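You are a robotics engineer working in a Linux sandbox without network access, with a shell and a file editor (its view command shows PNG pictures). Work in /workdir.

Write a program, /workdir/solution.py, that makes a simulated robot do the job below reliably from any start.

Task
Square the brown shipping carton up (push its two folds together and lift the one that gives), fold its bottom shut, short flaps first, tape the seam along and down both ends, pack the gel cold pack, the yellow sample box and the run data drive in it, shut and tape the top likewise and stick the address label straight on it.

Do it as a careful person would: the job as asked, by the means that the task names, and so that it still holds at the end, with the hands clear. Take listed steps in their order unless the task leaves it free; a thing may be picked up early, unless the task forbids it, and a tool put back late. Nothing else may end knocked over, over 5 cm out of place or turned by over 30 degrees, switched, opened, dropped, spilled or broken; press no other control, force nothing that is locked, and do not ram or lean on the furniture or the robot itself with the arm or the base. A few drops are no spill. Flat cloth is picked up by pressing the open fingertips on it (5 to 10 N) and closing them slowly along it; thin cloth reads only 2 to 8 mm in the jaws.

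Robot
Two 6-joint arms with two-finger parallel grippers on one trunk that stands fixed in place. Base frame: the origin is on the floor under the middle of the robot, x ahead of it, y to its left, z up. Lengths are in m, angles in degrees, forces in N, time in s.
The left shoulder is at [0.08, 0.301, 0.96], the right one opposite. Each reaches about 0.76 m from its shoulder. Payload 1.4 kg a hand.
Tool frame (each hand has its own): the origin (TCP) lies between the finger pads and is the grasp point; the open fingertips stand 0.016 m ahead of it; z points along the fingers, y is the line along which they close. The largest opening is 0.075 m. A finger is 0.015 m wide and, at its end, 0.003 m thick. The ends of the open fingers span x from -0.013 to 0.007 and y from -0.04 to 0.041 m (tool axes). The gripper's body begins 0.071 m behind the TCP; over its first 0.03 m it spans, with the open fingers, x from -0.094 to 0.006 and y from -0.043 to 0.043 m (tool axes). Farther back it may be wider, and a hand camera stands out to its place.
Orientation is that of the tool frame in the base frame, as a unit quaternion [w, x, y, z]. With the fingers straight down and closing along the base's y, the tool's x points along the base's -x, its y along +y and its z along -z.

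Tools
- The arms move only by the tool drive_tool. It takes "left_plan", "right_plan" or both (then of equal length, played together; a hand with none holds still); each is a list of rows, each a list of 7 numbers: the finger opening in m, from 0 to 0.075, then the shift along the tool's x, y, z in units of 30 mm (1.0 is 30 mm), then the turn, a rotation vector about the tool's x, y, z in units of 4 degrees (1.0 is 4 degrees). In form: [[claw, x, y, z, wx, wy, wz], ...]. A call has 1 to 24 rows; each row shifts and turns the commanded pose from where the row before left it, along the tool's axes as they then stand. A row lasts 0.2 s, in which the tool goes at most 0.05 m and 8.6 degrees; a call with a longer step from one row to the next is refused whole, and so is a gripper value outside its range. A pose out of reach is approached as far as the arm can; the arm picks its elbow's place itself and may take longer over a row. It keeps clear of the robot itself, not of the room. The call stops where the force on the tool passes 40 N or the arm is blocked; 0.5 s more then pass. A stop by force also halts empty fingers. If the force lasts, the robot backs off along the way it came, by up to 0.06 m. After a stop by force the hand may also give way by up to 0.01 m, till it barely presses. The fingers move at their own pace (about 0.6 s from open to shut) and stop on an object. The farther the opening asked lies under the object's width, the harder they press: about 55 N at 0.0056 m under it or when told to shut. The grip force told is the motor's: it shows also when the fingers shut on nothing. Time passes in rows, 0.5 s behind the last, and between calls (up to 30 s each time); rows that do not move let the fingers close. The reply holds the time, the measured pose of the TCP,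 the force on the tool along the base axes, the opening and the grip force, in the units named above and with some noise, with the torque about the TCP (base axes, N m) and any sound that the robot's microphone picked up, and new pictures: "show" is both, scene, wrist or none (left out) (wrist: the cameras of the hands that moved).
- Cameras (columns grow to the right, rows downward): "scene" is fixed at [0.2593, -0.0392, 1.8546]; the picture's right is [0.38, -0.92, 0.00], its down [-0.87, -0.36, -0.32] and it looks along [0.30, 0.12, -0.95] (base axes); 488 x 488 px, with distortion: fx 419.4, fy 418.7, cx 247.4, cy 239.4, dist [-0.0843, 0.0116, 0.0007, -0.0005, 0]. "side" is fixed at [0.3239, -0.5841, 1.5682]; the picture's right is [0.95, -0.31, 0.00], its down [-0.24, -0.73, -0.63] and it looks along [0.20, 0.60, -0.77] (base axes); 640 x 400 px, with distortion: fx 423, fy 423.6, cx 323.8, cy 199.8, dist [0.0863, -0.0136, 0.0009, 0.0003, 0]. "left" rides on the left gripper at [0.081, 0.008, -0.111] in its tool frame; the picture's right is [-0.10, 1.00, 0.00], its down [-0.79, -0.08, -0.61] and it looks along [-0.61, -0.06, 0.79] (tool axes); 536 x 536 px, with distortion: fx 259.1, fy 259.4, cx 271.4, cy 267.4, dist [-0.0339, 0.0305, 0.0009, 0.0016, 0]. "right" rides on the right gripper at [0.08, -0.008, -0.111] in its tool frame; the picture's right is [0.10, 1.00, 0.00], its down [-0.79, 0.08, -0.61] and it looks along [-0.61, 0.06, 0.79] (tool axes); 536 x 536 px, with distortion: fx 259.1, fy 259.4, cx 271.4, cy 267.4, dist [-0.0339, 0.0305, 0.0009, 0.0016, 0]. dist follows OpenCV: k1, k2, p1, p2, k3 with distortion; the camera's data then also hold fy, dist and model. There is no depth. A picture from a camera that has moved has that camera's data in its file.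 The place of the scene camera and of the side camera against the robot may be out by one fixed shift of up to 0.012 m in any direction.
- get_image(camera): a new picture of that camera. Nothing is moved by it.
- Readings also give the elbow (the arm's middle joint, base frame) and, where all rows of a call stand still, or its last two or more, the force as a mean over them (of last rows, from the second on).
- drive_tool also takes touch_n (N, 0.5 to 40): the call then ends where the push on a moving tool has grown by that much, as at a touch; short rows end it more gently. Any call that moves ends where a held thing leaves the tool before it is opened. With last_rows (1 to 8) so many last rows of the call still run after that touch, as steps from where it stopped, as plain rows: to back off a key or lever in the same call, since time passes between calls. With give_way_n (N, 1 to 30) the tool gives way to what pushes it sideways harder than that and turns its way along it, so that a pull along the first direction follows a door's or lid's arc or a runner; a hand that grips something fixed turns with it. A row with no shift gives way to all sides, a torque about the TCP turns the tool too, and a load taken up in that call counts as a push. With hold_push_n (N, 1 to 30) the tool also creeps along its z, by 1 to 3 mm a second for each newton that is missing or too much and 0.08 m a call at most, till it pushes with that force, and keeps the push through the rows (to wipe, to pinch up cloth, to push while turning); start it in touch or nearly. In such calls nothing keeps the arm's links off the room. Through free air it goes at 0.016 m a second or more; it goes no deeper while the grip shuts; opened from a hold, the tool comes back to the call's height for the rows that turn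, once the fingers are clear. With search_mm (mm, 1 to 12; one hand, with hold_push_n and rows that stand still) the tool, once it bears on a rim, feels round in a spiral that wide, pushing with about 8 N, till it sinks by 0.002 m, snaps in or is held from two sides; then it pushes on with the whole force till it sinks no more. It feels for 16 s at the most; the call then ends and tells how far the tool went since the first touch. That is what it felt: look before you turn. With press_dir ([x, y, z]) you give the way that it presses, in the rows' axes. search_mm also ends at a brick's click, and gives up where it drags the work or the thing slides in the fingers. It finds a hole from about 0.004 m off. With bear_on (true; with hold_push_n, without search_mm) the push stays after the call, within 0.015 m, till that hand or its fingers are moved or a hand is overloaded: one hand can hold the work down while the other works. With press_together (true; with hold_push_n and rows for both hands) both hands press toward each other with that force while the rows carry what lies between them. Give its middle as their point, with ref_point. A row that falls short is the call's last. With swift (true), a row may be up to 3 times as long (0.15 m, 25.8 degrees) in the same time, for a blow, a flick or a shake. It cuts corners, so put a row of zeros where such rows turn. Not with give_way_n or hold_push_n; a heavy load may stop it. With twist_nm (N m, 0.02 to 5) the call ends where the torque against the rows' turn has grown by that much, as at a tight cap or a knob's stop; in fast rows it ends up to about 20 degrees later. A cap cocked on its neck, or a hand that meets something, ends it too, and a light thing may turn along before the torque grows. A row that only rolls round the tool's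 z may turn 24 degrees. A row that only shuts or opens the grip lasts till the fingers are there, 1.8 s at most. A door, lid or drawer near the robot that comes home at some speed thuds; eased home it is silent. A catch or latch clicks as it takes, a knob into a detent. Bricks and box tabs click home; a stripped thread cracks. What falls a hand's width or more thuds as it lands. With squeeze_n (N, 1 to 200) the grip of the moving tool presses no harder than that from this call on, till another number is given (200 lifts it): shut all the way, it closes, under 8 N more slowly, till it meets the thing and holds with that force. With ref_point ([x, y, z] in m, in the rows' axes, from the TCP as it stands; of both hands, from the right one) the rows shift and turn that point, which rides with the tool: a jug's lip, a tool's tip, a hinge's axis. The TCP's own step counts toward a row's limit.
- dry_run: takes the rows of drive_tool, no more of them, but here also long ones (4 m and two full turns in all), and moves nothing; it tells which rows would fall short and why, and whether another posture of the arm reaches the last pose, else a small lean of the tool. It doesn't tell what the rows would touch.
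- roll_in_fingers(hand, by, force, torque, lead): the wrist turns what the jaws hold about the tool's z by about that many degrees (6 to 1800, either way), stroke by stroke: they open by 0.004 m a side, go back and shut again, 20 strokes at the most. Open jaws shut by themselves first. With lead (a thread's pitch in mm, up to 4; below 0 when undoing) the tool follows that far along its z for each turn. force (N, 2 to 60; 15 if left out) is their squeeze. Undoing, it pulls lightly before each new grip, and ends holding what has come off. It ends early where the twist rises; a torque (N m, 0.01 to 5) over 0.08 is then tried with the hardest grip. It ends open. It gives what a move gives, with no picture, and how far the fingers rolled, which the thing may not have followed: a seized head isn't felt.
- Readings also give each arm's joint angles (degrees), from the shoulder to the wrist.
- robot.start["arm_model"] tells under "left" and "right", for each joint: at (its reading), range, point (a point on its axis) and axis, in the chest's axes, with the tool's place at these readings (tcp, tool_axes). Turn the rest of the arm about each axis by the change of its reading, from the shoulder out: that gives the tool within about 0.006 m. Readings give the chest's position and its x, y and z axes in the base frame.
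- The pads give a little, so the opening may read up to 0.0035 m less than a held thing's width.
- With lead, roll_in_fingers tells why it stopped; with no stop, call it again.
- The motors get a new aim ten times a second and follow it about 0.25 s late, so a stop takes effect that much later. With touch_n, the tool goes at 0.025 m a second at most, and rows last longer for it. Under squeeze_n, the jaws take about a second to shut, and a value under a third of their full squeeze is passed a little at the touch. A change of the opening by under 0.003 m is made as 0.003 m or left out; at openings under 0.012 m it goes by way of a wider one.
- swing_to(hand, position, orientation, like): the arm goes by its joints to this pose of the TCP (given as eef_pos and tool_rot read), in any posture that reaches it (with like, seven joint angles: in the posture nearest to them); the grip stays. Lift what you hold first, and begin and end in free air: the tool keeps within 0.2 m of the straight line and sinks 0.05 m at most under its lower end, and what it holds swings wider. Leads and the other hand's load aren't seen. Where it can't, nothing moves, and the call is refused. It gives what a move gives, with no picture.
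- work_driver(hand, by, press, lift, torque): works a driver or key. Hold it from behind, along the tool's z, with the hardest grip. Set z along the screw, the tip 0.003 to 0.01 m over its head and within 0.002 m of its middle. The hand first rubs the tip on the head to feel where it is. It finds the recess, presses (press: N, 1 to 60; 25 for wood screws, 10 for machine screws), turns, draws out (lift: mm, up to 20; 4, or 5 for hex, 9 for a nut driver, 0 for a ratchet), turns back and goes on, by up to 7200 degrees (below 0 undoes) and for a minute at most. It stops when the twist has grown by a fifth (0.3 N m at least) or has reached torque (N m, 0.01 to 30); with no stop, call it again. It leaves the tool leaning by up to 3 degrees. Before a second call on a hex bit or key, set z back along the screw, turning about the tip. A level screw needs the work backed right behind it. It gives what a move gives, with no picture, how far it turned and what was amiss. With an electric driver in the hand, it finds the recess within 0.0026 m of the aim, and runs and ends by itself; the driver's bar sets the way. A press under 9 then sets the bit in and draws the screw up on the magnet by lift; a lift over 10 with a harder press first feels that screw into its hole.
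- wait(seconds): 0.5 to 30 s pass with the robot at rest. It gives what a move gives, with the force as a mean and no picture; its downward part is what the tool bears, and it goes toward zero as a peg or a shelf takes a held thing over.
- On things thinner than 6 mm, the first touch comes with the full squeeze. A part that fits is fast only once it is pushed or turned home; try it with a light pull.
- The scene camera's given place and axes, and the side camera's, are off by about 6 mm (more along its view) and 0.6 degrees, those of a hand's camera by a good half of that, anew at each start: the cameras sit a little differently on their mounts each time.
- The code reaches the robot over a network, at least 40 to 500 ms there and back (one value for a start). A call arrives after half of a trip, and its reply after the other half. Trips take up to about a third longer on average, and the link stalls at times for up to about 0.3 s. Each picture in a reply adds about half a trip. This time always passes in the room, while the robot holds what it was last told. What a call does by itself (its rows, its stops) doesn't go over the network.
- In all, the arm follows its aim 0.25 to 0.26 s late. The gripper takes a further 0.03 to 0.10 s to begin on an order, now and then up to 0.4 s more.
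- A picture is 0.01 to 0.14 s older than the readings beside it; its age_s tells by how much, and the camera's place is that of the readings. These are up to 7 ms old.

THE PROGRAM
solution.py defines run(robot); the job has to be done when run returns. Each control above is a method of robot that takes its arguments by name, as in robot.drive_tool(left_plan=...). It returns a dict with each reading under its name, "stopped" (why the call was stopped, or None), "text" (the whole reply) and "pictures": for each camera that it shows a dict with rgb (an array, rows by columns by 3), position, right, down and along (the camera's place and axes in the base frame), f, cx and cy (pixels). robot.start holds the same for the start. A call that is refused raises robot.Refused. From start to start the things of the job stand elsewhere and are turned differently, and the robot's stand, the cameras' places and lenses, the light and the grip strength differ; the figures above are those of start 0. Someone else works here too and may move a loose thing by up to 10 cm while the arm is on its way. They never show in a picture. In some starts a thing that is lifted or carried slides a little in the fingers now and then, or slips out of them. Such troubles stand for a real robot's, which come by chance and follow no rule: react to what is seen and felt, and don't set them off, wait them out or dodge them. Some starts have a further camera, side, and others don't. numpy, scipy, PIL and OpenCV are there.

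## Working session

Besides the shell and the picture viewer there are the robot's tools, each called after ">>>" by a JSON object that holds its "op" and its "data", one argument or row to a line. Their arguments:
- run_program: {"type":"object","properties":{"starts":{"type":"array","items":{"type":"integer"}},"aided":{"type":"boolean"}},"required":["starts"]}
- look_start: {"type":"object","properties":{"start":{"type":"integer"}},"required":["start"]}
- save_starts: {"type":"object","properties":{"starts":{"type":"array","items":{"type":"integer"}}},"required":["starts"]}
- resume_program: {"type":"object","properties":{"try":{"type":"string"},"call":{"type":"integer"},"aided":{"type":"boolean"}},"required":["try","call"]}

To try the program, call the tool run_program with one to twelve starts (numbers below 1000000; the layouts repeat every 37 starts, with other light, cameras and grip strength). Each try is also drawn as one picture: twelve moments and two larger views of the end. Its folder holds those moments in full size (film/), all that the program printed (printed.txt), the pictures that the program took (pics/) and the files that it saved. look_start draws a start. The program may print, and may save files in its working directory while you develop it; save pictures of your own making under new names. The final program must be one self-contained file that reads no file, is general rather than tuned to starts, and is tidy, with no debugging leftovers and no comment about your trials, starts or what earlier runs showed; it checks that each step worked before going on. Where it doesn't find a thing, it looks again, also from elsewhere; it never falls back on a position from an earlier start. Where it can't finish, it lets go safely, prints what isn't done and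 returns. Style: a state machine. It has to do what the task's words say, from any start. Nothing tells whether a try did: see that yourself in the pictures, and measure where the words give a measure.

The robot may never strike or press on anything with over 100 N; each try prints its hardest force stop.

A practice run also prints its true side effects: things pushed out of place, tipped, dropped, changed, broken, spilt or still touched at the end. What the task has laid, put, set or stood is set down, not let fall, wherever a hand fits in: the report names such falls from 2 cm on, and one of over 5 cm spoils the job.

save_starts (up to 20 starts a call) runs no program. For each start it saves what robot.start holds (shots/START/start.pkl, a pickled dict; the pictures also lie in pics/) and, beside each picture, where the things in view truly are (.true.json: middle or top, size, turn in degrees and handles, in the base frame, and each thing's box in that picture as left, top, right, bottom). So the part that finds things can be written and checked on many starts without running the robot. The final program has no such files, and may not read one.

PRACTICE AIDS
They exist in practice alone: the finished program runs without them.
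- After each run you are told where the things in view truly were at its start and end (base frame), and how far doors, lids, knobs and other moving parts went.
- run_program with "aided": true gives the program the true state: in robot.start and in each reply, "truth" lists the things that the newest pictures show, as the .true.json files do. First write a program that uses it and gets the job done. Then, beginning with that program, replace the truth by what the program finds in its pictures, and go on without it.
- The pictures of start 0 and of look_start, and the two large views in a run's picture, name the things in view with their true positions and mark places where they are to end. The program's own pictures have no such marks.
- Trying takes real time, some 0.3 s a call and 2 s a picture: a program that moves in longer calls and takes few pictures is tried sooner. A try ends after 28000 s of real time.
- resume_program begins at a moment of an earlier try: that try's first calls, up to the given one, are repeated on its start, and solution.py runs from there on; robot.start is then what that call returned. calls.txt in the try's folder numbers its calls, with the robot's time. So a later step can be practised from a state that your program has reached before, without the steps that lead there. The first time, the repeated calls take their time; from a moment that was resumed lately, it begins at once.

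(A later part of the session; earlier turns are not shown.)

```bash
cd /workdir && cp old/final_c19a.py solution.py && ls runs | tail -15 && ls runs/117_start287 runs/117_start287/pics | head -150 && cat runs/117_start287/printed.txt && wc -l src/*.py
```

```text
114_start266
115_start277
116_start274
117_start280
117_start281
117_start283
117_start284
117_start285
117_start286
117_start287
117_start288
117_start289
117_start290
117_start291
117_start292
runs/117_start287:
calls.txt
film
film.png
pics
printed.txt
solution.py

runs/117_start287/pics:
000_left.json
000_left.png
000_right.json
000_right.png
000_scene.json
000_scene.png
000_side.json
000_side.png
002_left.json
002_left.png
003_right.json
003_right.png
006_scene.json
006_scene.png
007_side.json
007_side.png
009_left.json
009_left.png
012_left.json
012_left.png
014_left.json
014_left.png
017_left.json
017_left.png
019_left.json
019_left.png
022_left.json
022_left.png
028_right.json
028_right.png
030_right.json
030_right.png
033_right.json
033_right.png
035_right.json
035_right.png
038_right.json
038_right.png
040_right.json
040_right.png
044_scene.json
044_scene.png
045_side.json
045_side.png
048_left.json
048_left.png
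049_right.json
049_right.png
052_left.json
052_left.png
054_right.json
054_right.png
057_scene.json
057_scene.png
058_side.json
058_side.png
059_left.json
059_left.png
060_right.json
060_right.png
090_left.json
090_left.png
091_right.json
091_right.png
092_scene.json
092_scene.png
093_side.json
093_side.png
097_scene.json
097_scene.png
098_side.json
098_side.png
099_left.json
099_left.png
100_right.json
100_right.png
113_left.json
113_left.png
114_right.json
114_right.png
115_scene.json
115_scene.png
116_side.json
116_side.png
121_scene.json
121_scene.png
122_side.json
122_side.png
123_left.json
123_left.png
133_left.json
133_left.png
134_right.json
134_right.png
135_scene.json
135_scene.png
136_side.json
136_side.png
141_scene.json
141_scene.png
142_side.json
142_side.png
143_left.json
143_left.png
144_right.json
144_right.png
155_left.json
155_left.png
156_right.json
156_right.png
157_scene.json
157_scene.png
158_side.json
158_side.png
160_scene.json
160_scene.png
161_side.json
161_side.png
162_left.json
162_left.png
163_right.json
163_right.png
182_left.json
182_left.png
183_right.json
183_right.png
184_scene.json
184_scene.png
185_side.json
185_side.png
190_scene.json
190_scene.png
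191_side.json
191_side.png
192_left.json
192_left.png
193_right.json
193_right.png
204_left.json
204_left.png
205_right.json
Stopped because the yellow sample box wasn't found again. Not done: pack the yellow sample box, pack the run data drive, shut and tape its top, stick the label on.
   178 src/bench.py
    87 src/cam.py
   139 src/carton.py
    79 src/dev.py
    92 src/eyes.py
   206 src/job.py
   192 src/kin.py
   272 src/packer.py
   272 src/rig.py
   129 src/room.py
   122 src/see.py
   365 src/shaper.py
   285 src/taper.py
   100 src/things.py
   120 src/touch.py
     5 src/x1.py
    16 src/x2.py
  2659 total
```

```bash
cd /workdir && cat src/packer.py
```

```text
class Packer:
    """Packs with the left hand: the two flat things on each other at the far wall, the yellow box at the near one."""

    LOWER, UPPER, BESIDE = (0.034, -0.002), (0.034, 0.013), (-0.034, 0.002)
    FLOOR = 0.007 - Upright.HEIGHT
    OPEN_TIPS = np.array([(x, y, 0.016) for x in (-0.013, 0.007) for y in (-0.04, 0.04)])
    GRASPS = grid(range(-60, 61, 10), range(-10, 11, 5), (0, 180))
    ENTRIES = grid((90, -90), range(-15, 16, 5), range(-12, 13, 4), range(-30, 31, 15), (-15, 0, 15))

    def __init__(self, bench):
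        self.bench, self.arms, self.room = bench, bench.arms, bench.room
        self.packed, self.tops = [], {}
        self.entries = {up: np.array([rz(turn) @ rx(tilt + more_tilt * up ** 2) @ aim(0, pitch + more_pitch * up ** 2)
                                      for turn, pitch, tilt, more_pitch, more_tilt in self.ENTRIES]) for up in (1, 0.75, 0.5, 0.25, 0)}

    def plan_pick(self, name):
        """Rating, the tool pose to grip a thing in, and the frame that the thing takes between the jaws.
        The taller a thing, the less it may be gripped aslant, or it won't lie down flat in the carton."""
        F, (pitch, tilt, roll) = self.bench.places[name], self.GRASPS.T
        R = np.array([rx(t) @ aim(0, p, r) for p, t, r in self.GRASPS])
        height = BOARD + 0.004 + np.maximum(SIZES[name][2] - 0.002, -(self.OPEN_TIPS @ R.transpose(0, 2, 1))[..., 2].min(1))
        T = F @ poses(np.outer(height, UP), R)
        value = rate(self.room, "left", [T, pose(0.07 * UP) @ T], 0.075, touch=("table", "goods board"), skip=(name,))
        i = np.argmax(3 * np.minimum(value, 0.4) - np.abs(pitch) / 80 - np.abs(tilt) / 20 - np.abs(ik_rows("left", T)[0][:, 5]) / 2000)
        rating = min(value[i] - abs(tilt[i]) / 50, 1.5 - abs(pitch[i]) * SIZES[name][2])
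        return rating, T[i], F @ pose(height[i] * UP, rx(tilt[i])) @ pose(-height[i] * UP)

    def plan_place(self, box, seat, height, upward=-UP):
        """Rating and the hand's way down to a height over a seat; upward is the held thing's top in the tool frame."""
        end, top = vec(*seat, self.FLOOR + height), vec(seat[0] / 2, seat[1], 0.2)
        stacks = [box.frame @ poses(end + (top - end) * up, R) for up, R in self.entries.items()]
        value = rate(self.room.empty_handed(), "left", stacks, 0.066, [box.blocks()] * 5, touch=("table",))
        slant = np.degrees(np.arccos(np.clip(self.entries[0][:, 2] @ upward, -1, 1)))
        i = np.argmax(np.minimum(value, 0.5) - slant / 80 - np.abs(self.ENTRIES[:, 3:]).sum(1) / 500)
        return value[i], [stack[i] for stack in stacks]

    def plan_shift(self, box, seat):
        """Rating, and the poses of the shut fingers on a packed thing at either end of the gap between the short flaps."""
        x, pitches = 0.94 * seat[0], {"left": (0, -8, 8), "right": (20, 12, 22)}
        ends = both(lambda side: np.array([box.frame @ tip_at((x, 0.0145 + 0.01 * SIGN[side] - pitch / 1150, -0.004), aim(-90, pitch))
                                           for pitch in pitches[side]]))
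        value = rate(self.room, "left", [pose(z * UP) @ T for T in ends.values() for z in (0, 0.15)], 0.0, skip=("carton",))
        return value.max(), both(lambda side: ends[side][value.argmax()])

    def rating(self, box):
        return min(3.5 * self.plan_place(box, self.LOWER, 0.026)[0], 3.5 * self.plan_place(box, self.BESIDE, 0.042)[0],
                   1.5 * self.plan_shift(box, self.UPPER)[0])

    def contents(self):
        """What is in the carton, with anything that slipped out of the fingers over it."""
        for name in SIZES:
            place = inv(self.bench.carton.frame) @ self.bench.places[name]
            if name not in self.packed and (np.abs(place[:2, 3]) < (0.06, 0.09)).all():
                self.packed.append(name)
                self.room.drop(name)
        return self.packed

    def see_tops(self):
        """From over the open carton, see where the two things lie that reach up into the swing of the short flaps."""
        upper, B = [name for name in self.packed if name != "yellow sample box"][-1], self.bench.carton.frame
        self.arms.go({"left": self.plan_place(self.bench.carton, self.UPPER, 0.044)[1][0]})
        views = self.bench.eyes.look("left")
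        for name, (x, y), top in ((upper, self.UPPER, 0.049), ("yellow sample box", self.BESIDE, 0.047)):
            half_hidden = labelled_block(name, top - SIZES[name][2], "card")._replace(least=0.4)
            F = find(views, half_hidden, spot(B @ pose((1.06 * x, y / 2, 0), rz(90))), vec(0.015, 0.03, 10))
            self.tops[name] = vec(x, y / 2 if F is None else (inv(B) @ F)[1, 3])
            log('upper', name, F is not None, self.tops[name]) #D

    def jutting(self, side):
        """How far the goods reach from the middle toward one end, and which of them does."""
        return max((SIZES[name][0] / 2 + SIGN[side] * y, name) for name, (_, y) in self.tops.items())

    def shift(self, side, allowed):
        """Slide a thing away from one end: the upper one is too long for both short flaps to be bent past it where it lies."""
        arms, (jut, name) = self.arms, self.jutting(side)
        value, ends = self.plan_shift(self.bench.carton, self.tops[name])
        needs(value, "make room for a flap")
        stroke = np.clip(jut - allowed + 0.007, 0.01, 0.023)
        self.tops[name][1] -= SIGN[side] * stroke
        start, end = ends[side], blend(ends[side], ends[other_side(side)], stroke / 0.023)
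        force = 1.5 * unit((end - start)[:3, 3]) - 3 * UP
        self.bench.stand_aside("right")
        arms.claw["left"] = 0.0
        self.bench.approach({"left": moved(start, 0.15 * UP)})
        arms.settle({"left": moved(start, 0.1 * UP)})
        arms.move({"left": [start, (start, -3 * UP)]}, 0.012)
        self.told(name) #D
        arms.move({"left": [(start, force), (end, force)]}, 0.008)
        self.told(name) #D
        arms.move({"left": [end, moved(end, 0.15 * UP)]})

    def fetch(self):
        """Take the next thing that is within reach; if none is, draw the nearest one closer."""
        name = max((name for name in SIZES if name not in self.packed), key=lambda name: min(self.plan_pick(name)[0], 0.2))
        self.bench.sight(name, "left")
        if self.plan_pick(name)[0] > 0.15:
            self.pick(name)
        else:
            self.drag(name)

    def drag(self, name):
        """Slide a thing that lies too far off toward the shoulder, under the fingertips."""
        arms, room, F = self.arms, self.room.empty_handed(), self.bench.places[name]
        way, top = unit(vec(0.06, 0.3, TABLE) - F[:3, 3]), apply(F, (0, 0, BOARD + SIZES[name][2]))
        start, end = Touch(top + 0.008 * way, UP), Touch(top + 0.098 * way, UP)
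        room.drop(name)
        R, value, _ = candidates(room, "left", [start.off(0.04), start, end], arms.at("left")[:3, :3], end_on)
        needs(value[0], "take the " + name)
        arms.claw["left"] = 0.0
        self.bench.approach({"left": start.off(0.04).pose(R[0])}, name)
        arms.settle({"left": start.off(0.02).pose(R[0])})
        arms.move({"left": [start.pose(R[0]), start.pressed(R[0], 5), *((touch.pose(R[0]), 3 * way - 5 * UP) for touch in (start, end)),
                            end.pose(R[0]), end.off(0.04).pose(R[0])]}, 0.009)
        self.bench.note(name, moved(F, 0.09 * way))

    def pick(self, name):
        arms, (_, T, F), (length, width, height) = self.arms, self.plan_pick(name), SIZES[name]
        arms.claw["left"] = 0.075
        self.bench.approach({"left": moved(T, 0.07 * UP)}, name)
        arms.settle({"left": moved(T, 0.045 * UP)})
        arms.settle({"left": T})
        arms.grip("left", 0.0, squeeze_n=12)
        arms.hold(0.5)
        log('pick', name, _, (inv(F) @ T)[:3, 2], 'width', arms.width('left')) #D
        if abs(arms.width("left") - width) > 0.007:
            arms.grip("left", 0.075, squeeze_n=200)
            raise Again("the %s wasn't gripped" % name)
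        middle = vec(0, 0, BOARD + height / 2)
        self.bench.take_up("left", name, inv(T) @ F, [(x * length, 0, middle[2], 0.03) for x in (-0.3, 0, 0.3)], 1.0, middle)
        arms.move({"left": moved(T, 0.07 * UP)}, 0.012)

    def place(self):
        arms, (name, held) = self.arms, self.bench.held["left"]
        under = sum(SIZES[other][2] for other in self.packed if "yellow sample box" not in (name, other))
        seat = self.BESIDE if name == "yellow sample box" else self.UPPER if under else self.LOWER
        value, path = self.plan_place(self.bench.carton, seat, under + inv(held)[2, 3] - BOARD, held[:3, 2])
        needs(value, "pack the carton")
        self.bench.approach({"left": path[0]})
        arms.settle({"left": path[0]})
        arms.move({"left": path[1:3]}, 0.015)
        arms.settle({"left": path[3]})
        arms.move({"left": [path[4], (path[4], -2 * UP)]}, 0.008)
        self.bench.peek('down'); self.told(name) #D
        self.bench.let_go("left", 0.068)
        self.packed.append(name)
        arms.move({"left": path[3::-1]})
        self.told(name) #D

    def put_back(self):
        if "left" in self.bench.held:
            name, held = self.bench.held["left"]
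            T = self.bench.places[name] @ inv(held)
            self.arms.go({"left": moved(T, 0.07 * UP)})
            self.arms.move({"left": T}, 0.012)
            self.bench.let_go("left", 0.075)
            self.arms.move({"left": moved(T, 0.07 * UP)})


class Labeller:
    """Lifts the label off its feeder by a corner and sticks it on the near long flap, along the seam."""

    OPTIONS = grid((-75, -62, -88, -50, 62, 50, 75), (68, 60, 52))
    PINCHES = np.array([pose((-0.047, -0.028 * np.sign(yaw), 0), aim(yaw, pitch, 90 * np.sign(yaw))) for yaw, pitch in OPTIONS])
    DABS = ((0.025, 0), (-0.035, 0.018), (-0.035, -0.018), (0.035, -0.018), (0.035, 0.018), (0, 0))

    def __init__(self, bench):
        self.bench, self.arms, self.room = bench, bench.arms, bench.room
        self.pinch = None

    @staticmethod
    def back(T, by, up=0.0):
        """Tool poses drawn back level, against the way that the fingers point."""
        T, way = T.copy(), T[..., :2, 2]
        T[..., :2, 3] -= by * way / np.linalg.norm(way, axis=-1, keepdims=True)
        return pose(up * UP) @ T

    def plan_draw(self):
        """Rating, the best pinch in the label's frame, and the hand's way: before the label, at it, and off the feeder."""
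        F, (yaw, pitch) = moved(self.bench.places["address label"], LABEL_HEIGHT * UP), self.OPTIONS.T
        stacks = [F @ pose((-out, 0, up)) @ self.PINCHES for out, up in ((0, 0), (0.01, 0.02), (0.01, 0.05), (0.01, 0.1))]
        stacks.insert(0, self.back(stacks[0], 0.04))
        value = rate(self.room, "right", stacks, 0.045, touch=("address label",))
        i = np.argmax(np.minimum(value, 0.3) + pitch / 80 - (yaw > 0) / 10 - np.abs(np.abs(yaw) - 70) / 500)
        return value[i], self.PINCHES[i], [stack[i] for stack in stacks]

    @staticmethod
    def seat(pinch):
        return pose((-0.042, 0, TOP), rz(90 * np.sign(pinch[1, 3])))

    def plan(self, box, pinch):
        """Rating, the right hand's pose with the label in its seat, and the left hand's touches with its orientation."""
        room, T = self.room.empty_handed(), box.frame @ self.seat(pinch) @ pinch
        stacks = [self.back(T[None], *shift) for shift in ((0, 0.1), (0, 0.008), (0.05, 0.016))]
        reach = rate(room, "right", stacks, 0.015, skip=("carton",))[0]
        dabs = [box.touch(apply(self.seat(pinch), (*point, 0)), UP) for point in self.DABS]
        others = [room.posed("right", stacks[i][0]) for i in (1, 2, 2, 2)]
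        R, value, _ = candidates(room, "left", dabs[:4], self.arms.at("left")[:3, :3], end_on, others)
        return min(reach, value[0]), T, dabs, R[0]

    def hold(self, pinch):
        self.pinch = pinch
        self.bench.take_up("right", "label", inv(pinch), [(x, 0, z, 0.04) for x, z in ((-0.02, -0.015), (0.015, -0.035))])

    def draw(self):
        """Lift the label till it comes off, at which it slides out and turns a little."""
        arms = self.arms
        self.bench.sight("address label", "right")
        value, pinch, path = self.plan_draw()
        needs(value, "take the label")
        arms.claw["right"] = 0.045
        self.bench.approach({"right": path[0]}, "address label")
        arms.settle({"right": path[0]})
        arms.settle({"right": path[1]})
        arms.grip("right", 0.0, squeeze_n=30)
        arms.hold(0.5)
        self.told('pinched') #D
        for T in path[2:]:
            arms.move({"right": T}, 0.008)
        self.told('out') #D
        self.hold(pose(1.16 * pinch[:3, 3], rz(-4 * np.sign(pinch[1, 3])) @ pinch[:3, :3]))

    def on_feeder(self):
        place = spot(self.bench.places["address label"])
        return find(self.bench.overview_of("address label"), THINGS["address label"], place, vec(0.03, 0.03, 20)) is not None

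    def on_carton(self):
        """The frame in which the label lies on the carton, against that of its seat, or None."""
        B = self.bench.carton.frame
        seat = B @ self.seat(self.pinch)
        for swerve, dip in ((0, 60), (30, 50)):
            views = self.bench.look_at(seat[:3, 3], ["left"], 0.3, swerve, dip) + self.bench.eyes.overview()
            for view in views:
                view.clear &= ~view.cover(apply(B, plate(0.05, 2 * END, TOP)))
            F = find(views, laid_label(np.sign(self.pinch[1, 3])), spot(seat), vec(0.03, 0.02, 30))
            log('label seen', F is not None and spot(inv(seat) @ F), find.last[1], find.last[3]); self.told('true') #D
            if F is not None:
                return inv(on_table(spot(seat))) @ F
        return None

    def lay(self, slack):
        """Let the label down till it lies flat in the parted jaws; it holds only once pressed. Lift it again if it is askew."""
        arms, (value, T, _, _) = self.arms, self.plan(self.bench.carton, self.pinch)
        needs(value, "stick the label on")
        arms.claw["right"] = 0.0
        self.bench.approach({"right": self.back(T, 0, 0.1)})
        arms.settle({"right": self.back(T, 0, 0.1)})
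        arms.move({"right": self.back(T, 0, 0.008)}, 0.008)
        arms.carry("right")
        arms.grip("right", 0.012)
        miss = self.on_carton()
        if miss is not None and (np.abs(spot(miss)) < slack * vec(0.02, 0.006, 3)).all():
            return True
        arms.grip("right", 0.0)
        arms.move({"right": self.back(T, 0, 0.1)}, 0.008)
        self.hold(self.pinch if miss is None else inv(miss) @ self.pinch)
        if miss is None and self.on_feeder():
            self.bench.let_go("right", 0.045)
        return False

    def stick(self):
        """Hold the label down with the left hand while the right one leaves it, then press it on all over."""
        arms, (_, T, dabs, R) = self.arms, self.plan(self.bench.carton, self.pinch)
        arms.claw["left"] = 0.0
        arms.go({"left": dabs[0].off(0.03).pose(R)}, 0.7)
        arms.move({"left": [dabs[0].pose(R), dabs[0].pressed(R, 8)]}, 0.008)
        if "right" in self.bench.held:
            self.bench.let_go("right", 0.015)
            arms.move({"right": [self.back(T, 0.01, 0.014), self.back(T, 0.05, 0.016)]}, 0.008)
        presses = [[dab.off(0.02).pose(R), dab.pose(R), *[dab.pressed(R, 8)] * 3, dab.pose(R), dab.off(0.02).pose(R)] for dab in dabs]
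        arms.move({"left": sum(presses, [])[5:]}, 0.012)
```

View /workdir/runs/117_start287/film.png

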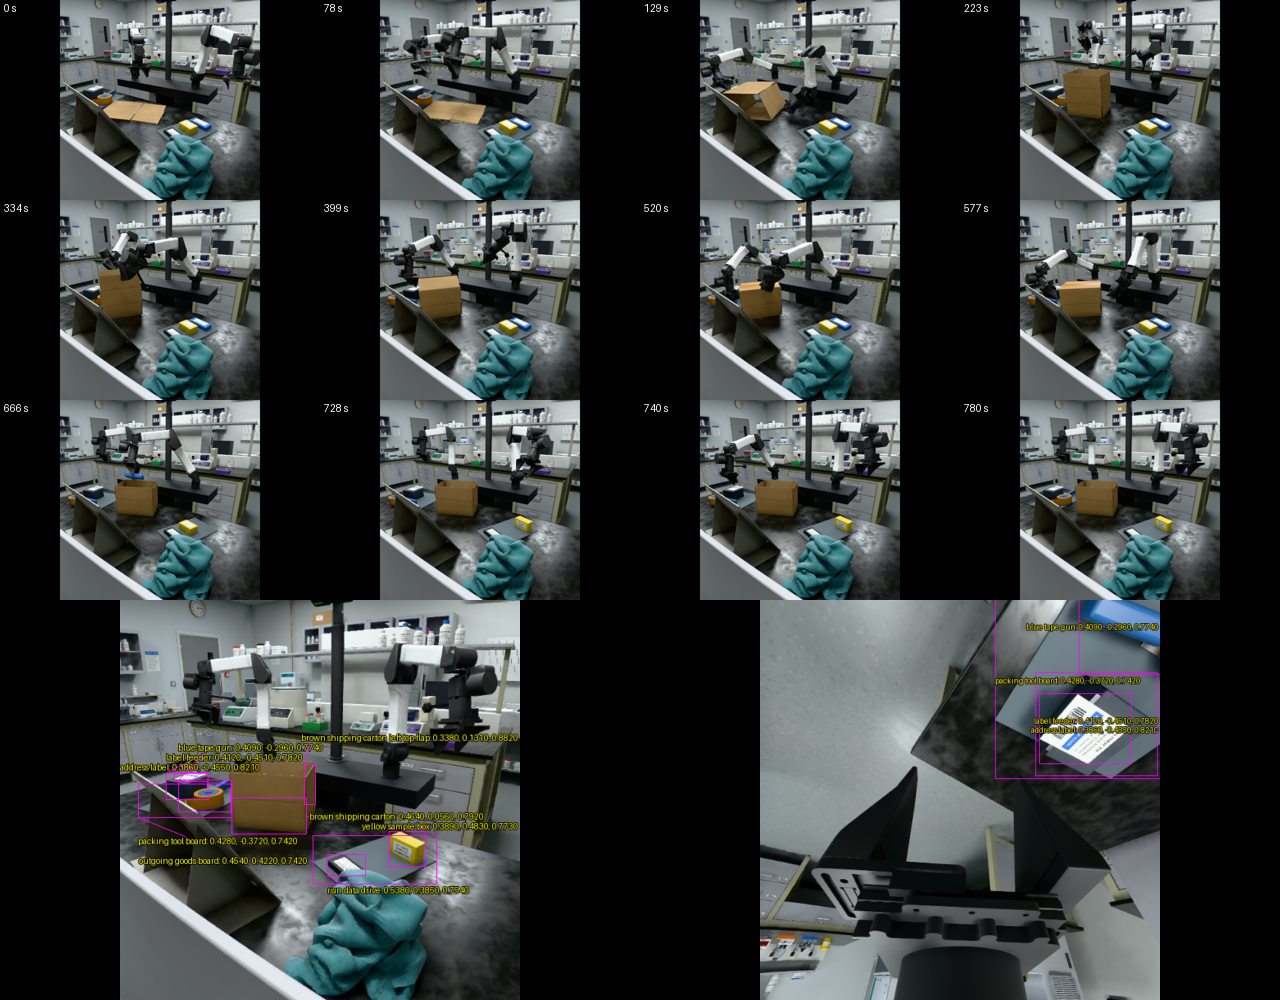

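```bash
cd /workdir && tail -60 runs/117_start287/calls.txt | cut -c1-220; ls runs/117_start287/pics/*.png | tail -40; cat src/things.py src/bench.py
```

```text
416 697.1 s drive_tool
417 702.5 s drive_tool
418 703.7 s wait
419 705.1 s drive_tool
420 706.9 s drive_tool
421 712.1 s drive_tool
422 712.3 s get_image
423 712.7 s get_image
424 713.1 s get_image
425 713.5 s get_image
426 717.1 s drive_tool
427 720.9 s drive_tool
428 721.1 s get_image
429 721.5 s get_image
430 721.9 s get_image
431 724.1 s drive_tool
432 724.3 s get_image
433 724.7 s get_image
434 725.1 s get_image
435 727.0 s drive_tool
436 727.3 s get_image
437 727.7 s get_image
438 728.1 s get_image
439 731.0 s drive_tool
440 731.3 s get_image
441 731.7 s get_image
442 732.0 s get_image
443 733.5 s drive_tool
444 736.1 s drive_tool
445 739.0 s drive_tool
446 739.3 s get_image
447 739.7 s get_image
448 740.0 s get_image
449 743.6 s drive_tool
450 743.8 s get_image
451 744.2 s get_image
452 744.6 s get_image
453 746.0 s drive_tool
454 747.3 s drive_tool
455 748.5 s drive_tool
456 750.9 s drive_tool
457 756.5 s drive_tool
458 759.4 s drive_tool
459 761.2 s drive_tool
460 762.1 s drive_tool
461 763.1 s drive_tool
462 764.1 s drive_tool
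463 765.8 s drive_tool
464 767.0 s drive_tool
465 768.1 s drive_tool
466 769.7 s drive_tool
467 772.0 s drive_tool
468 772.3 s get_image
469 772.7 s get_image
470 773.1 s get_image
471 775.5 s drive_tool
472 776.5 s drive_tool
473 777.4 s drive_tool
474 778.4 s drive_tool
475 779.5 s drive_tool
runs/117_start287/pics/412_left.png
runs/117_start287/pics/413_scene.png
runs/117_start287/pics/414_side.png
runs/117_start287/pics/416_scene.png
runs/117_start287/pics/417_side.png
runs/117_start287/pics/418_left.png
runs/117_start287/pics/426_scene.png
runs/117_start287/pics/427_side.png
runs/117_start287/pics/428_left.png
runs/117_start287/pics/441_left.png
runs/117_start287/pics/442_scene.png
runs/117_start287/pics/443_side.png
runs/117_start287/pics/445_scene.png
runs/117_start287/pics/446_side.png
runs/117_start287/pics/447_left.png
runs/117_start287/pics/457_left.png
runs/117_start287/pics/458_right.png
runs/117_start287/pics/459_scene.png
runs/117_start287/pics/460_side.png
runs/117_start287/pics/463_left.png
runs/117_start287/pics/464_scene.png
runs/117_start287/pics/465_side.png
runs/117_start287/pics/467_left.png
runs/117_start287/pics/468_scene.png
runs/117_start287/pics/469_side.png
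runs/117_start287/pics/471_left.png
runs/117_start287/pics/472_scene.png
runs/117_start287/pics/473_side.png
runs/117_start287/pics/475_left.png
runs/117_start287/pics/476_scene.png
runs/117_start287/pics/477_side.png
runs/117_start287/pics/481_right.png
runs/117_start287/pics/482_scene.png
runs/117_start287/pics/483_side.png
runs/117_start287/pics/485_scene.png
runs/117_start287/pics/486_side.png
runs/117_start287/pics/487_right.png
runs/117_start287/pics/503_right.png
runs/117_start287/pics/504_scene.png
runs/117_start287/pics/505_side.png


# What a thing looks like in its frame on the table: points with their colours, polygons whose silhouette is the
# border of a colour, how finely (m, degrees) it has to be searched for, and the least score that counts as found.
Thing = namedtuple("Thing", "marks parts grain least")


def rectangle(x0, x1, y0, y1, z):
    return np.array([[(x0, y0, z), (x1, y0, z), (x1, y1, z), (x0, y1, z)]])


def plate(length, width, z):
    return rectangle(-length / 2, length / 2, -width / 2, width / 2, z)


def disc(x, y, z, radius):
    return np.array([[(x + radius * cos(a), y + radius * sin(a), z) for a in range(0, 360, 18)]])


def prism(top, foot):
    """The upright faces under a polygon."""
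    a, b = top[0], np.roll(top[0], -1, 0)
    return np.stack([a, b, b * (1, 1, 0) + foot * UP, a * (1, 1, 0) + foot * UP], 1)


def solid(top, foot):
    return np.concatenate([top, prism(top, foot)])


def around(polygons, count=4):
    return outline(polygons, count)[:, 0]


def flat_carton():
    """The frame is that of the front wall, which lies underneath; the left wall and the back wall lie on top."""
    panels = np.concatenate([rectangle(-0.051, 0.051, -0.291, -0.05, 0), rectangle(-0.051, 0.051, -0.05, 0.121, 0),
                             rectangle(-0.1372, 0.1372, -0.2876, -0.0527, 0), rectangle(-0.1335, 0.1335, -0.0472, 0.1173, 0)])
    panels[..., 2] = 0.0137 - 0.035 * np.maximum(panels[..., 1] + 0.05, 0)
    marks = [("lit card", around(rectangle(-0.12, 0.12, -0.275, 0.105, 0.012), 8)),
             ("lit card", around(rectangle(-0.06, 0.06, -0.2, 0.03, 0.012))),
             ("plain", around(rectangle(-0.16, 0.16, -0.31, 0.14, 0.005), 8))]
    return Thing(marks, [("lit card", panels)], (0.03, 12), 0.6)


def labelled_block(name, foot, ground):
    colour, (length, width, top) = SHADES[name], SIZES[name] + foot * UP
    marks = [(colour, around(plate(length - 0.014, width - 0.01, top))), ("white", around(plate(0.62 * length, 0.028, top), 3)),
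             (ground, around(plate(length + 0.04, width + 0.025, BOARD), 3))]
    parts = [("white", plate(0.71 * length, 0.0375, top + 0.001)), (colour, solid(plate(length - 0.004, width - 0.002, top), foot))]
    return Thing(marks, parts, (0.012, 20), 0.5)


def tape_gun():
    """The frame lies under the middle of the handle, with x toward the nose."""
    hub, handle = disc(0.13, 0.027, 0.0595, 0.0375), rectangle(-0.059, 0.069, -0.01, 0.01, 0.0505)
    marks = [("blue", around(disc(0.13, 0.027, 0.059, 0.027))), ("orange", around(disc(0.13, 0.027, 0.058, 0.046))),
             ("blue", around(rectangle(-0.05, 0.06, -0.004, 0.004, 0.05)))]
    return Thing(marks, [("blue", hub), ("blue", solid(handle, 0.019))], (0.015, 12), 0.42)


def address_label(height, ground):
    marks = [("white", around(rectangle(0.012, 0.05, -0.032, 0.032, height))), ("white", around(plate(0.107, 0.069, height))),
             ("blue", around(rectangle(-0.009, 0.001, -0.028, 0.028, height))),
             (ground, around(rectangle(-0.015, 0.07, -0.048, 0.048, height))[:12])]
    return Thing(marks, [("white", plate(0.114, 0.076, height))], (0.01, 15), 0.45)


def laid_label(sign):
    """The label on the shut carton, known only by the side that lies off the glossy tape."""
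    label = address_label(0.105, "card")
    return label._replace(marks=[(colour, points[sign * points[:, 1] > -0.012]) for colour, points in label.marks])


def leaflet():
    """The frame lies at the middle of the foot of the printed face, which leans back along x."""
    leaning = np.array([(LEAN, 0, 1), (0, 1, 0), (0, 0, 0)])
    sheet, plan = rectangle(0, 0.265, -0.21, 0.21, 0), rectangle(0.01, 0.07, -0.148, -0.053, 0)
    drawings = np.array([(0.192, 0.154, 0), (0.19, 0.051, 0), (0.212, -0.152, 0), (0.123, 0.053, 0), (0.037, 0.079, 0),
                         (0.045, -0.065, 0), (0.045, -0.134, 0)])
    marks = [("paper", around(rectangle(0.008, 0.257, -0.202, 0.202, 0), 6) @ leaning), ("card", drawings @ leaning),
             ("dark", around(rectangle(-0.02, -0.008, -0.23, 0.23, 0), 6))]
    return Thing(marks, [("paper", sheet @ leaning), ("card", plan @ leaning)], (0.015, 6), 0.5)


BOARD, LABEL_HEIGHT, LEAN = 0.005, 0.081, 0.54
SIZES = {"gel cold pack": vec(0.115, 0.056, 0.024), "yellow sample box": vec(0.085, 0.056, 0.04),
         "run data drive": vec(0.11, 0.054, 0.018)}
SHADES = dict(zip(SIZES, ("blue", "yellow", "dark")))
THINGS = {name: labelled_block(name, BOARD, "grey") for name in SIZES}
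THINGS.update({"flat carton": flat_carton(), "tape gun": tape_gun(), "leaflet": leaflet(),
               "address label": address_label(LABEL_HEIGHT, "dark")})

# Blocks (middle, size) that fill each thing, in its frame.
BULK = {name: [((0, 0, BOARD + size[2] / 2), size)] for name, size in SIZES.items()}
BULK["tool board"] = [((0.055, 0.075, 0), (0.34, 0.29, 2 * BOARD))]
BULK["goods board"] = [((0, 0, 0), (0.18, 0.28, 2 * BOARD))]
BULK["tape gun"] = [((0.005, 0, 0.034), (0.13, 0.024, 0.035)), ((0.13, 0.027, 0.034), (0.1, 0.1, 0.058)),
                    ((0.21, -0.02, 0.034), (0.08, 0.05, 0.058))]
BULK["address label"] = [((0.026, 0, 0.042), (0.12, 0.12, 0.078)), ((0, 0, LABEL_HEIGHT), (0.114, 0.076, 0.002))]
BULK["leaflet"] = [((0.1 + 0.012 * i, 0, 0.022 + 0.044 * i), (0.19 - 0.024 * i, 0.42, 0.044)) for i in range(6)]


class Bench:
    """The arms, the cameras and what is known of the things on the table."""

    def __init__(self, robot):
        FAULTS.update(both(lambda side: np.zeros(12)))
        self.room = Room()
        self.arms = Arms(robot, self.room)
        self.eyes = Eyes(self.arms)
        self.places, self.held, self.views = {}, {}, []
        self.carton, self.brink, self.doubted = None, None, False
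        self.room.put("table", pose((0.7, 0, TABLE - 0.05)), (1.1, 2, 0.1))
        self.room.put("unseen low", pose((0.7, 0, TABLE)), (1, 2, 0.2))
        self.room.put("unseen far", pose((1.1, 0, TABLE)), (1, 2, 0.56))

    def note(self, name, F):
        self.places[name] = F
        self.room.swap(name, [(F @ pose(middle), size) for middle, size in BULK[name]])

    def note_carton(self, carton):
        self.carton = carton
        self.room.swap("carton", carton.blocks())

    def take_up(self, side, name, held, balls, weight=0.0, middle=(0, 0, 0), tip=None):
        """Note a thing as held: its frame in the tool's, and in its own frame its bulk, middle and working point."""
        self.held[side] = name, held
        self.room.drop(name)
        self.arms.carry(side, [(*apply(held, ball[:3]), ball[3]) for ball in balls], weight, apply(held, middle),
                        TIP if tip is None else apply(held, tip))

    def let_go(self, side, opening):
        self.held.pop(side, None)
        self.arms.carry(side)
        self.arms.trim[side] = np.zeros(6)
        self.arms.relax(side)
        self.arms.grip(side, opening, squeeze_n=200)

    def withdraw(self):
        """Note where a thing has slipped out, and lift both hands off whatever they are near."""
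        arms, lifts, targets = self.arms, np.arange(0, 0.23, 0.02), {}
        for side in filter(arms.emptied, SIDES):
            name, held = self.held.pop(side)
            arms.carry(side)
            self.note(name, on_table(spot(arms.at(side) @ held)))
        for side in SIDES:
            if side not in self.held and arms.width(side) > arms.claw[side] + 0.001:
                self.let_go(side, 0.07)
            T = np.array([moved(arms.at(side), lift * UP) for lift in lifts])
            Q, margin = ik_rows(side, T)
            gap = np.minimum(self.room.clearance(side, Q, arms.width(side)), 0.03)
            targets[side] = T[np.argmax(gap - lifts / 50 - (margin < min(0, margin[0])))]
        arms.move(targets, 0.012)

    def floor_room(self, spots, footprint, overhang, skip=()):
        """For each spot, how far the points of a footprint keep from other things and from hanging too far over."""
        points = footprint @ spins(2, spots[:, 2]).transpose(0, 2, 1) + frames(spots)[:, None, :3, 3]
        inside = apply(inv(self.brink), points)[..., 0] + overhang
        return np.minimum(self.room.distance(points, ("table", "carton") + skip), inside).min(1)

    def stand_aside(self, *sides):
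        self.arms.go({side: aside(side) for side in sides})

    def look_at(self, point, sides, distance, swerve=0.0, dip=60.0):
        targets, balls = {}, both(self.arms.balls)
        for side in sides:
            other = balls[other_side(side)] if targets or len(sides) == 1 else None
            targets[side] = self.eyes.lookout(side, point, distance, -swerve * SIGN[side], dip, other)
            balls[side] = self.room.posed(side, targets[side], 0.075)
        self.arms.go(targets)
        return self.eyes.look(*sides)

    def calibrate(self):
        """Find the flat carton and measure the arms and cameras against it."""
        for swerve in (10, 30, -10):
            views = self.look_at(vec(0.45, 0.05, TABLE), SIDES, 0.45, swerve)
            self.stand_aside(*SIDES)
            before = self.eyes.overview()
            sightings = (find(some, THINGS["flat carton"], vec(0.45, 0.1, 0), vec(0.25, 0.3, 70))
                         for some in (before, views[:1], views[1:]))
            carton = next((F for F in sightings if F is not None), None)
            if carton is None:
                continue
            for side in SIDES:
                views += self.eyes.tour(side, apply(carton, (0, -0.085, 0.01)), 6)
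                self.stand_aside(side)
            after = self.eyes.overview()
            shifted = changed(before, after, "lit card", apply(carton, rectangle(-0.2, 0.2, -0.35, 0.18, 0)))
            log('carton', spot(carton), shifted) #D
            carton = None if shifted else self.eyes.calibrate(views + after, carton)
            if carton is not None:
                self.note_carton(find_carton(views + after, Tube(spot(carton), (2,)))[0])
                return views + after
        raise GiveUp("the flat carton wasn't seen well enough")

    def survey(self):
        views = self.calibrate()
        self.room.fence_pole()
        self.brink, fixed = find_brink(views), views[-len(self.eyes.fixed):]
        log('brink', spot(self.brink), *find_brink.last) #D
        areas = [(["leaflet"], SIDES, vec(0.7, 0.1, 0), vec(0.2, 0.3, 35)),
                 (list(SIZES), ["left"], vec(0.45, 0.5, 0), vec(0.3, 0.3, 90)),
                 (["tape gun", "address label"], ["right"], vec(0.42, -0.36, 0), vec(0.27, 0.3, 50))]
        for names, sides, centre, span in areas:
            for swerve, dip in ((10, 70), (35, 60), (-25, 60)):
                near = self.look_at(vec(*centre[:2], TABLE), sides, 0.48, swerve, dip)
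                for name in names:
                    F = find(fixed + near, THINGS[name], centre, span)
                    self.told(name, F) #D
                    if F is not None:
                        self.note(name, F)
                names = [name for name in names if name not in self.places]
                if not names:
                    break
            else:
                raise GiveUp("the %s wasn't found" % names[0])
        self.note("tool board", self.places["address label"])
        self.note("goods board", self.places["yellow sample box"])
        self.room.drop("unseen")

    def overview_of(self, name):
        """The fixed cameras' pictures, with the carton masked out where it stands before a thing."""
        views = self.eyes.overview()
        for view in views:
            if np.linalg.norm((view.T - self.carton.frame)[:3, 3]) < np.linalg.norm((view.T - self.places.get(name, view.T))[:3, 3]):
                view.clear &= ~view.cover(self.carton.polygons())
        return views

    def sight(self, name, side):
        """Look at a thing from near by, with the hand that is to take it; farther round if it isn't there."""
        centre = spot(self.places[name])
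        for swerve, dip, distance, span in ((0, 75, 0.3, (0.02, 0.02, 15)), (0, 75, 0.45, (0.13, 0.13, 180)),
                                            (35, 60, 0.48, (0.2, 0.2, 180)), (-35, 60, 0.48, (0.2, 0.2, 180))):
            views = self.look_at(self.places[name][:3, 3], [side], distance, swerve, dip) + self.overview_of(name)
            for some in (views, views[:1]):
                F = find(some, THINGS[name], centre, vec(*span))
                self.told(name, F) #D
                if F is not None:
                    self.note(name, F)
                    return F
        raise GiveUp("the %s wasn't found again" % name)

    def see_carton(self, *guesses):
        """Look at the carton with all cameras and note which of the guesses it is, and where."""
        guesses, views = guesses or [self.carton], []
        for swerve, dip in ((25, 45), (0, 60), (45, 35)):
            free = [side for side in SIDES if not len(self.room.load[side])]
            views += self.look_at(guesses[0].polygons().mean((0, 1)), free, 0.47, swerve, dip) + self.eyes.overview()
            for span in (None, vec(0.13, 0.13, 50)):
                carton, share = max((find_carton(views, guess, span) for guess in guesses), key=lambda found: found[1])
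                carton, share = find_carton(views, carton)
                self.told_carton(carton, share) #D
                if share > (0.65 if span is None else 0.5):
                    self.note_carton(carton)
                    self.views = views
                    return carton
        raise GiveUp("the carton wasn't recognised")

    def see_way_up(self):
        """With one end open, the carton's outline is alike whichever way it lies; its tape tells which."""
        wrong = [shape(self.carton.spot, (90,) * 4) for shape in (Inverted, Toppled, ToppledAway)]
        x = self.see_carton(self.carton, *wrong).spot
        fits = [find_carton(self.views, guess._replace(spot=x))[0] for guess in (Upright(x, (0,) * 4), *wrong)]
        faces = [sum(bool(shows_tape(self.views, fit, face)) for face in TAPED) for fit in fits[1:]]
        self.note_carton(find_carton(self.views, fits[np.argmax([0, *faces])])[0])
        self.told_carton(self.carton, max(faces)) #D
        return self.carton

    def approach(self, targets, name="carton"):
        """Go to poses close to a thing, and make sure that it is still there. A doubt is raised only once in a row."""
        self.arms.go(targets)
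        marks, F = (card_marks(self.carton), on_table(self.carton.spot)) if name == "carton" else (THINGS[name].marks, self.places[name])
        views = self.overview_of(name) + self.eyes.look(*targets)
        here, best = (search(views, marks, spot(F), span, (0.02, 15))[1] for span in (vec(0.005, 0.005, 2), vec(0.11, 0.11, 30)))
        log('glance', name, 'p%d' % DEV['pic'], here, best) #D
        self.doubted = best > 1.1 * here and not self.doubted
        if self.doubted:
            raise Again("the %s has been moved" % name)
```

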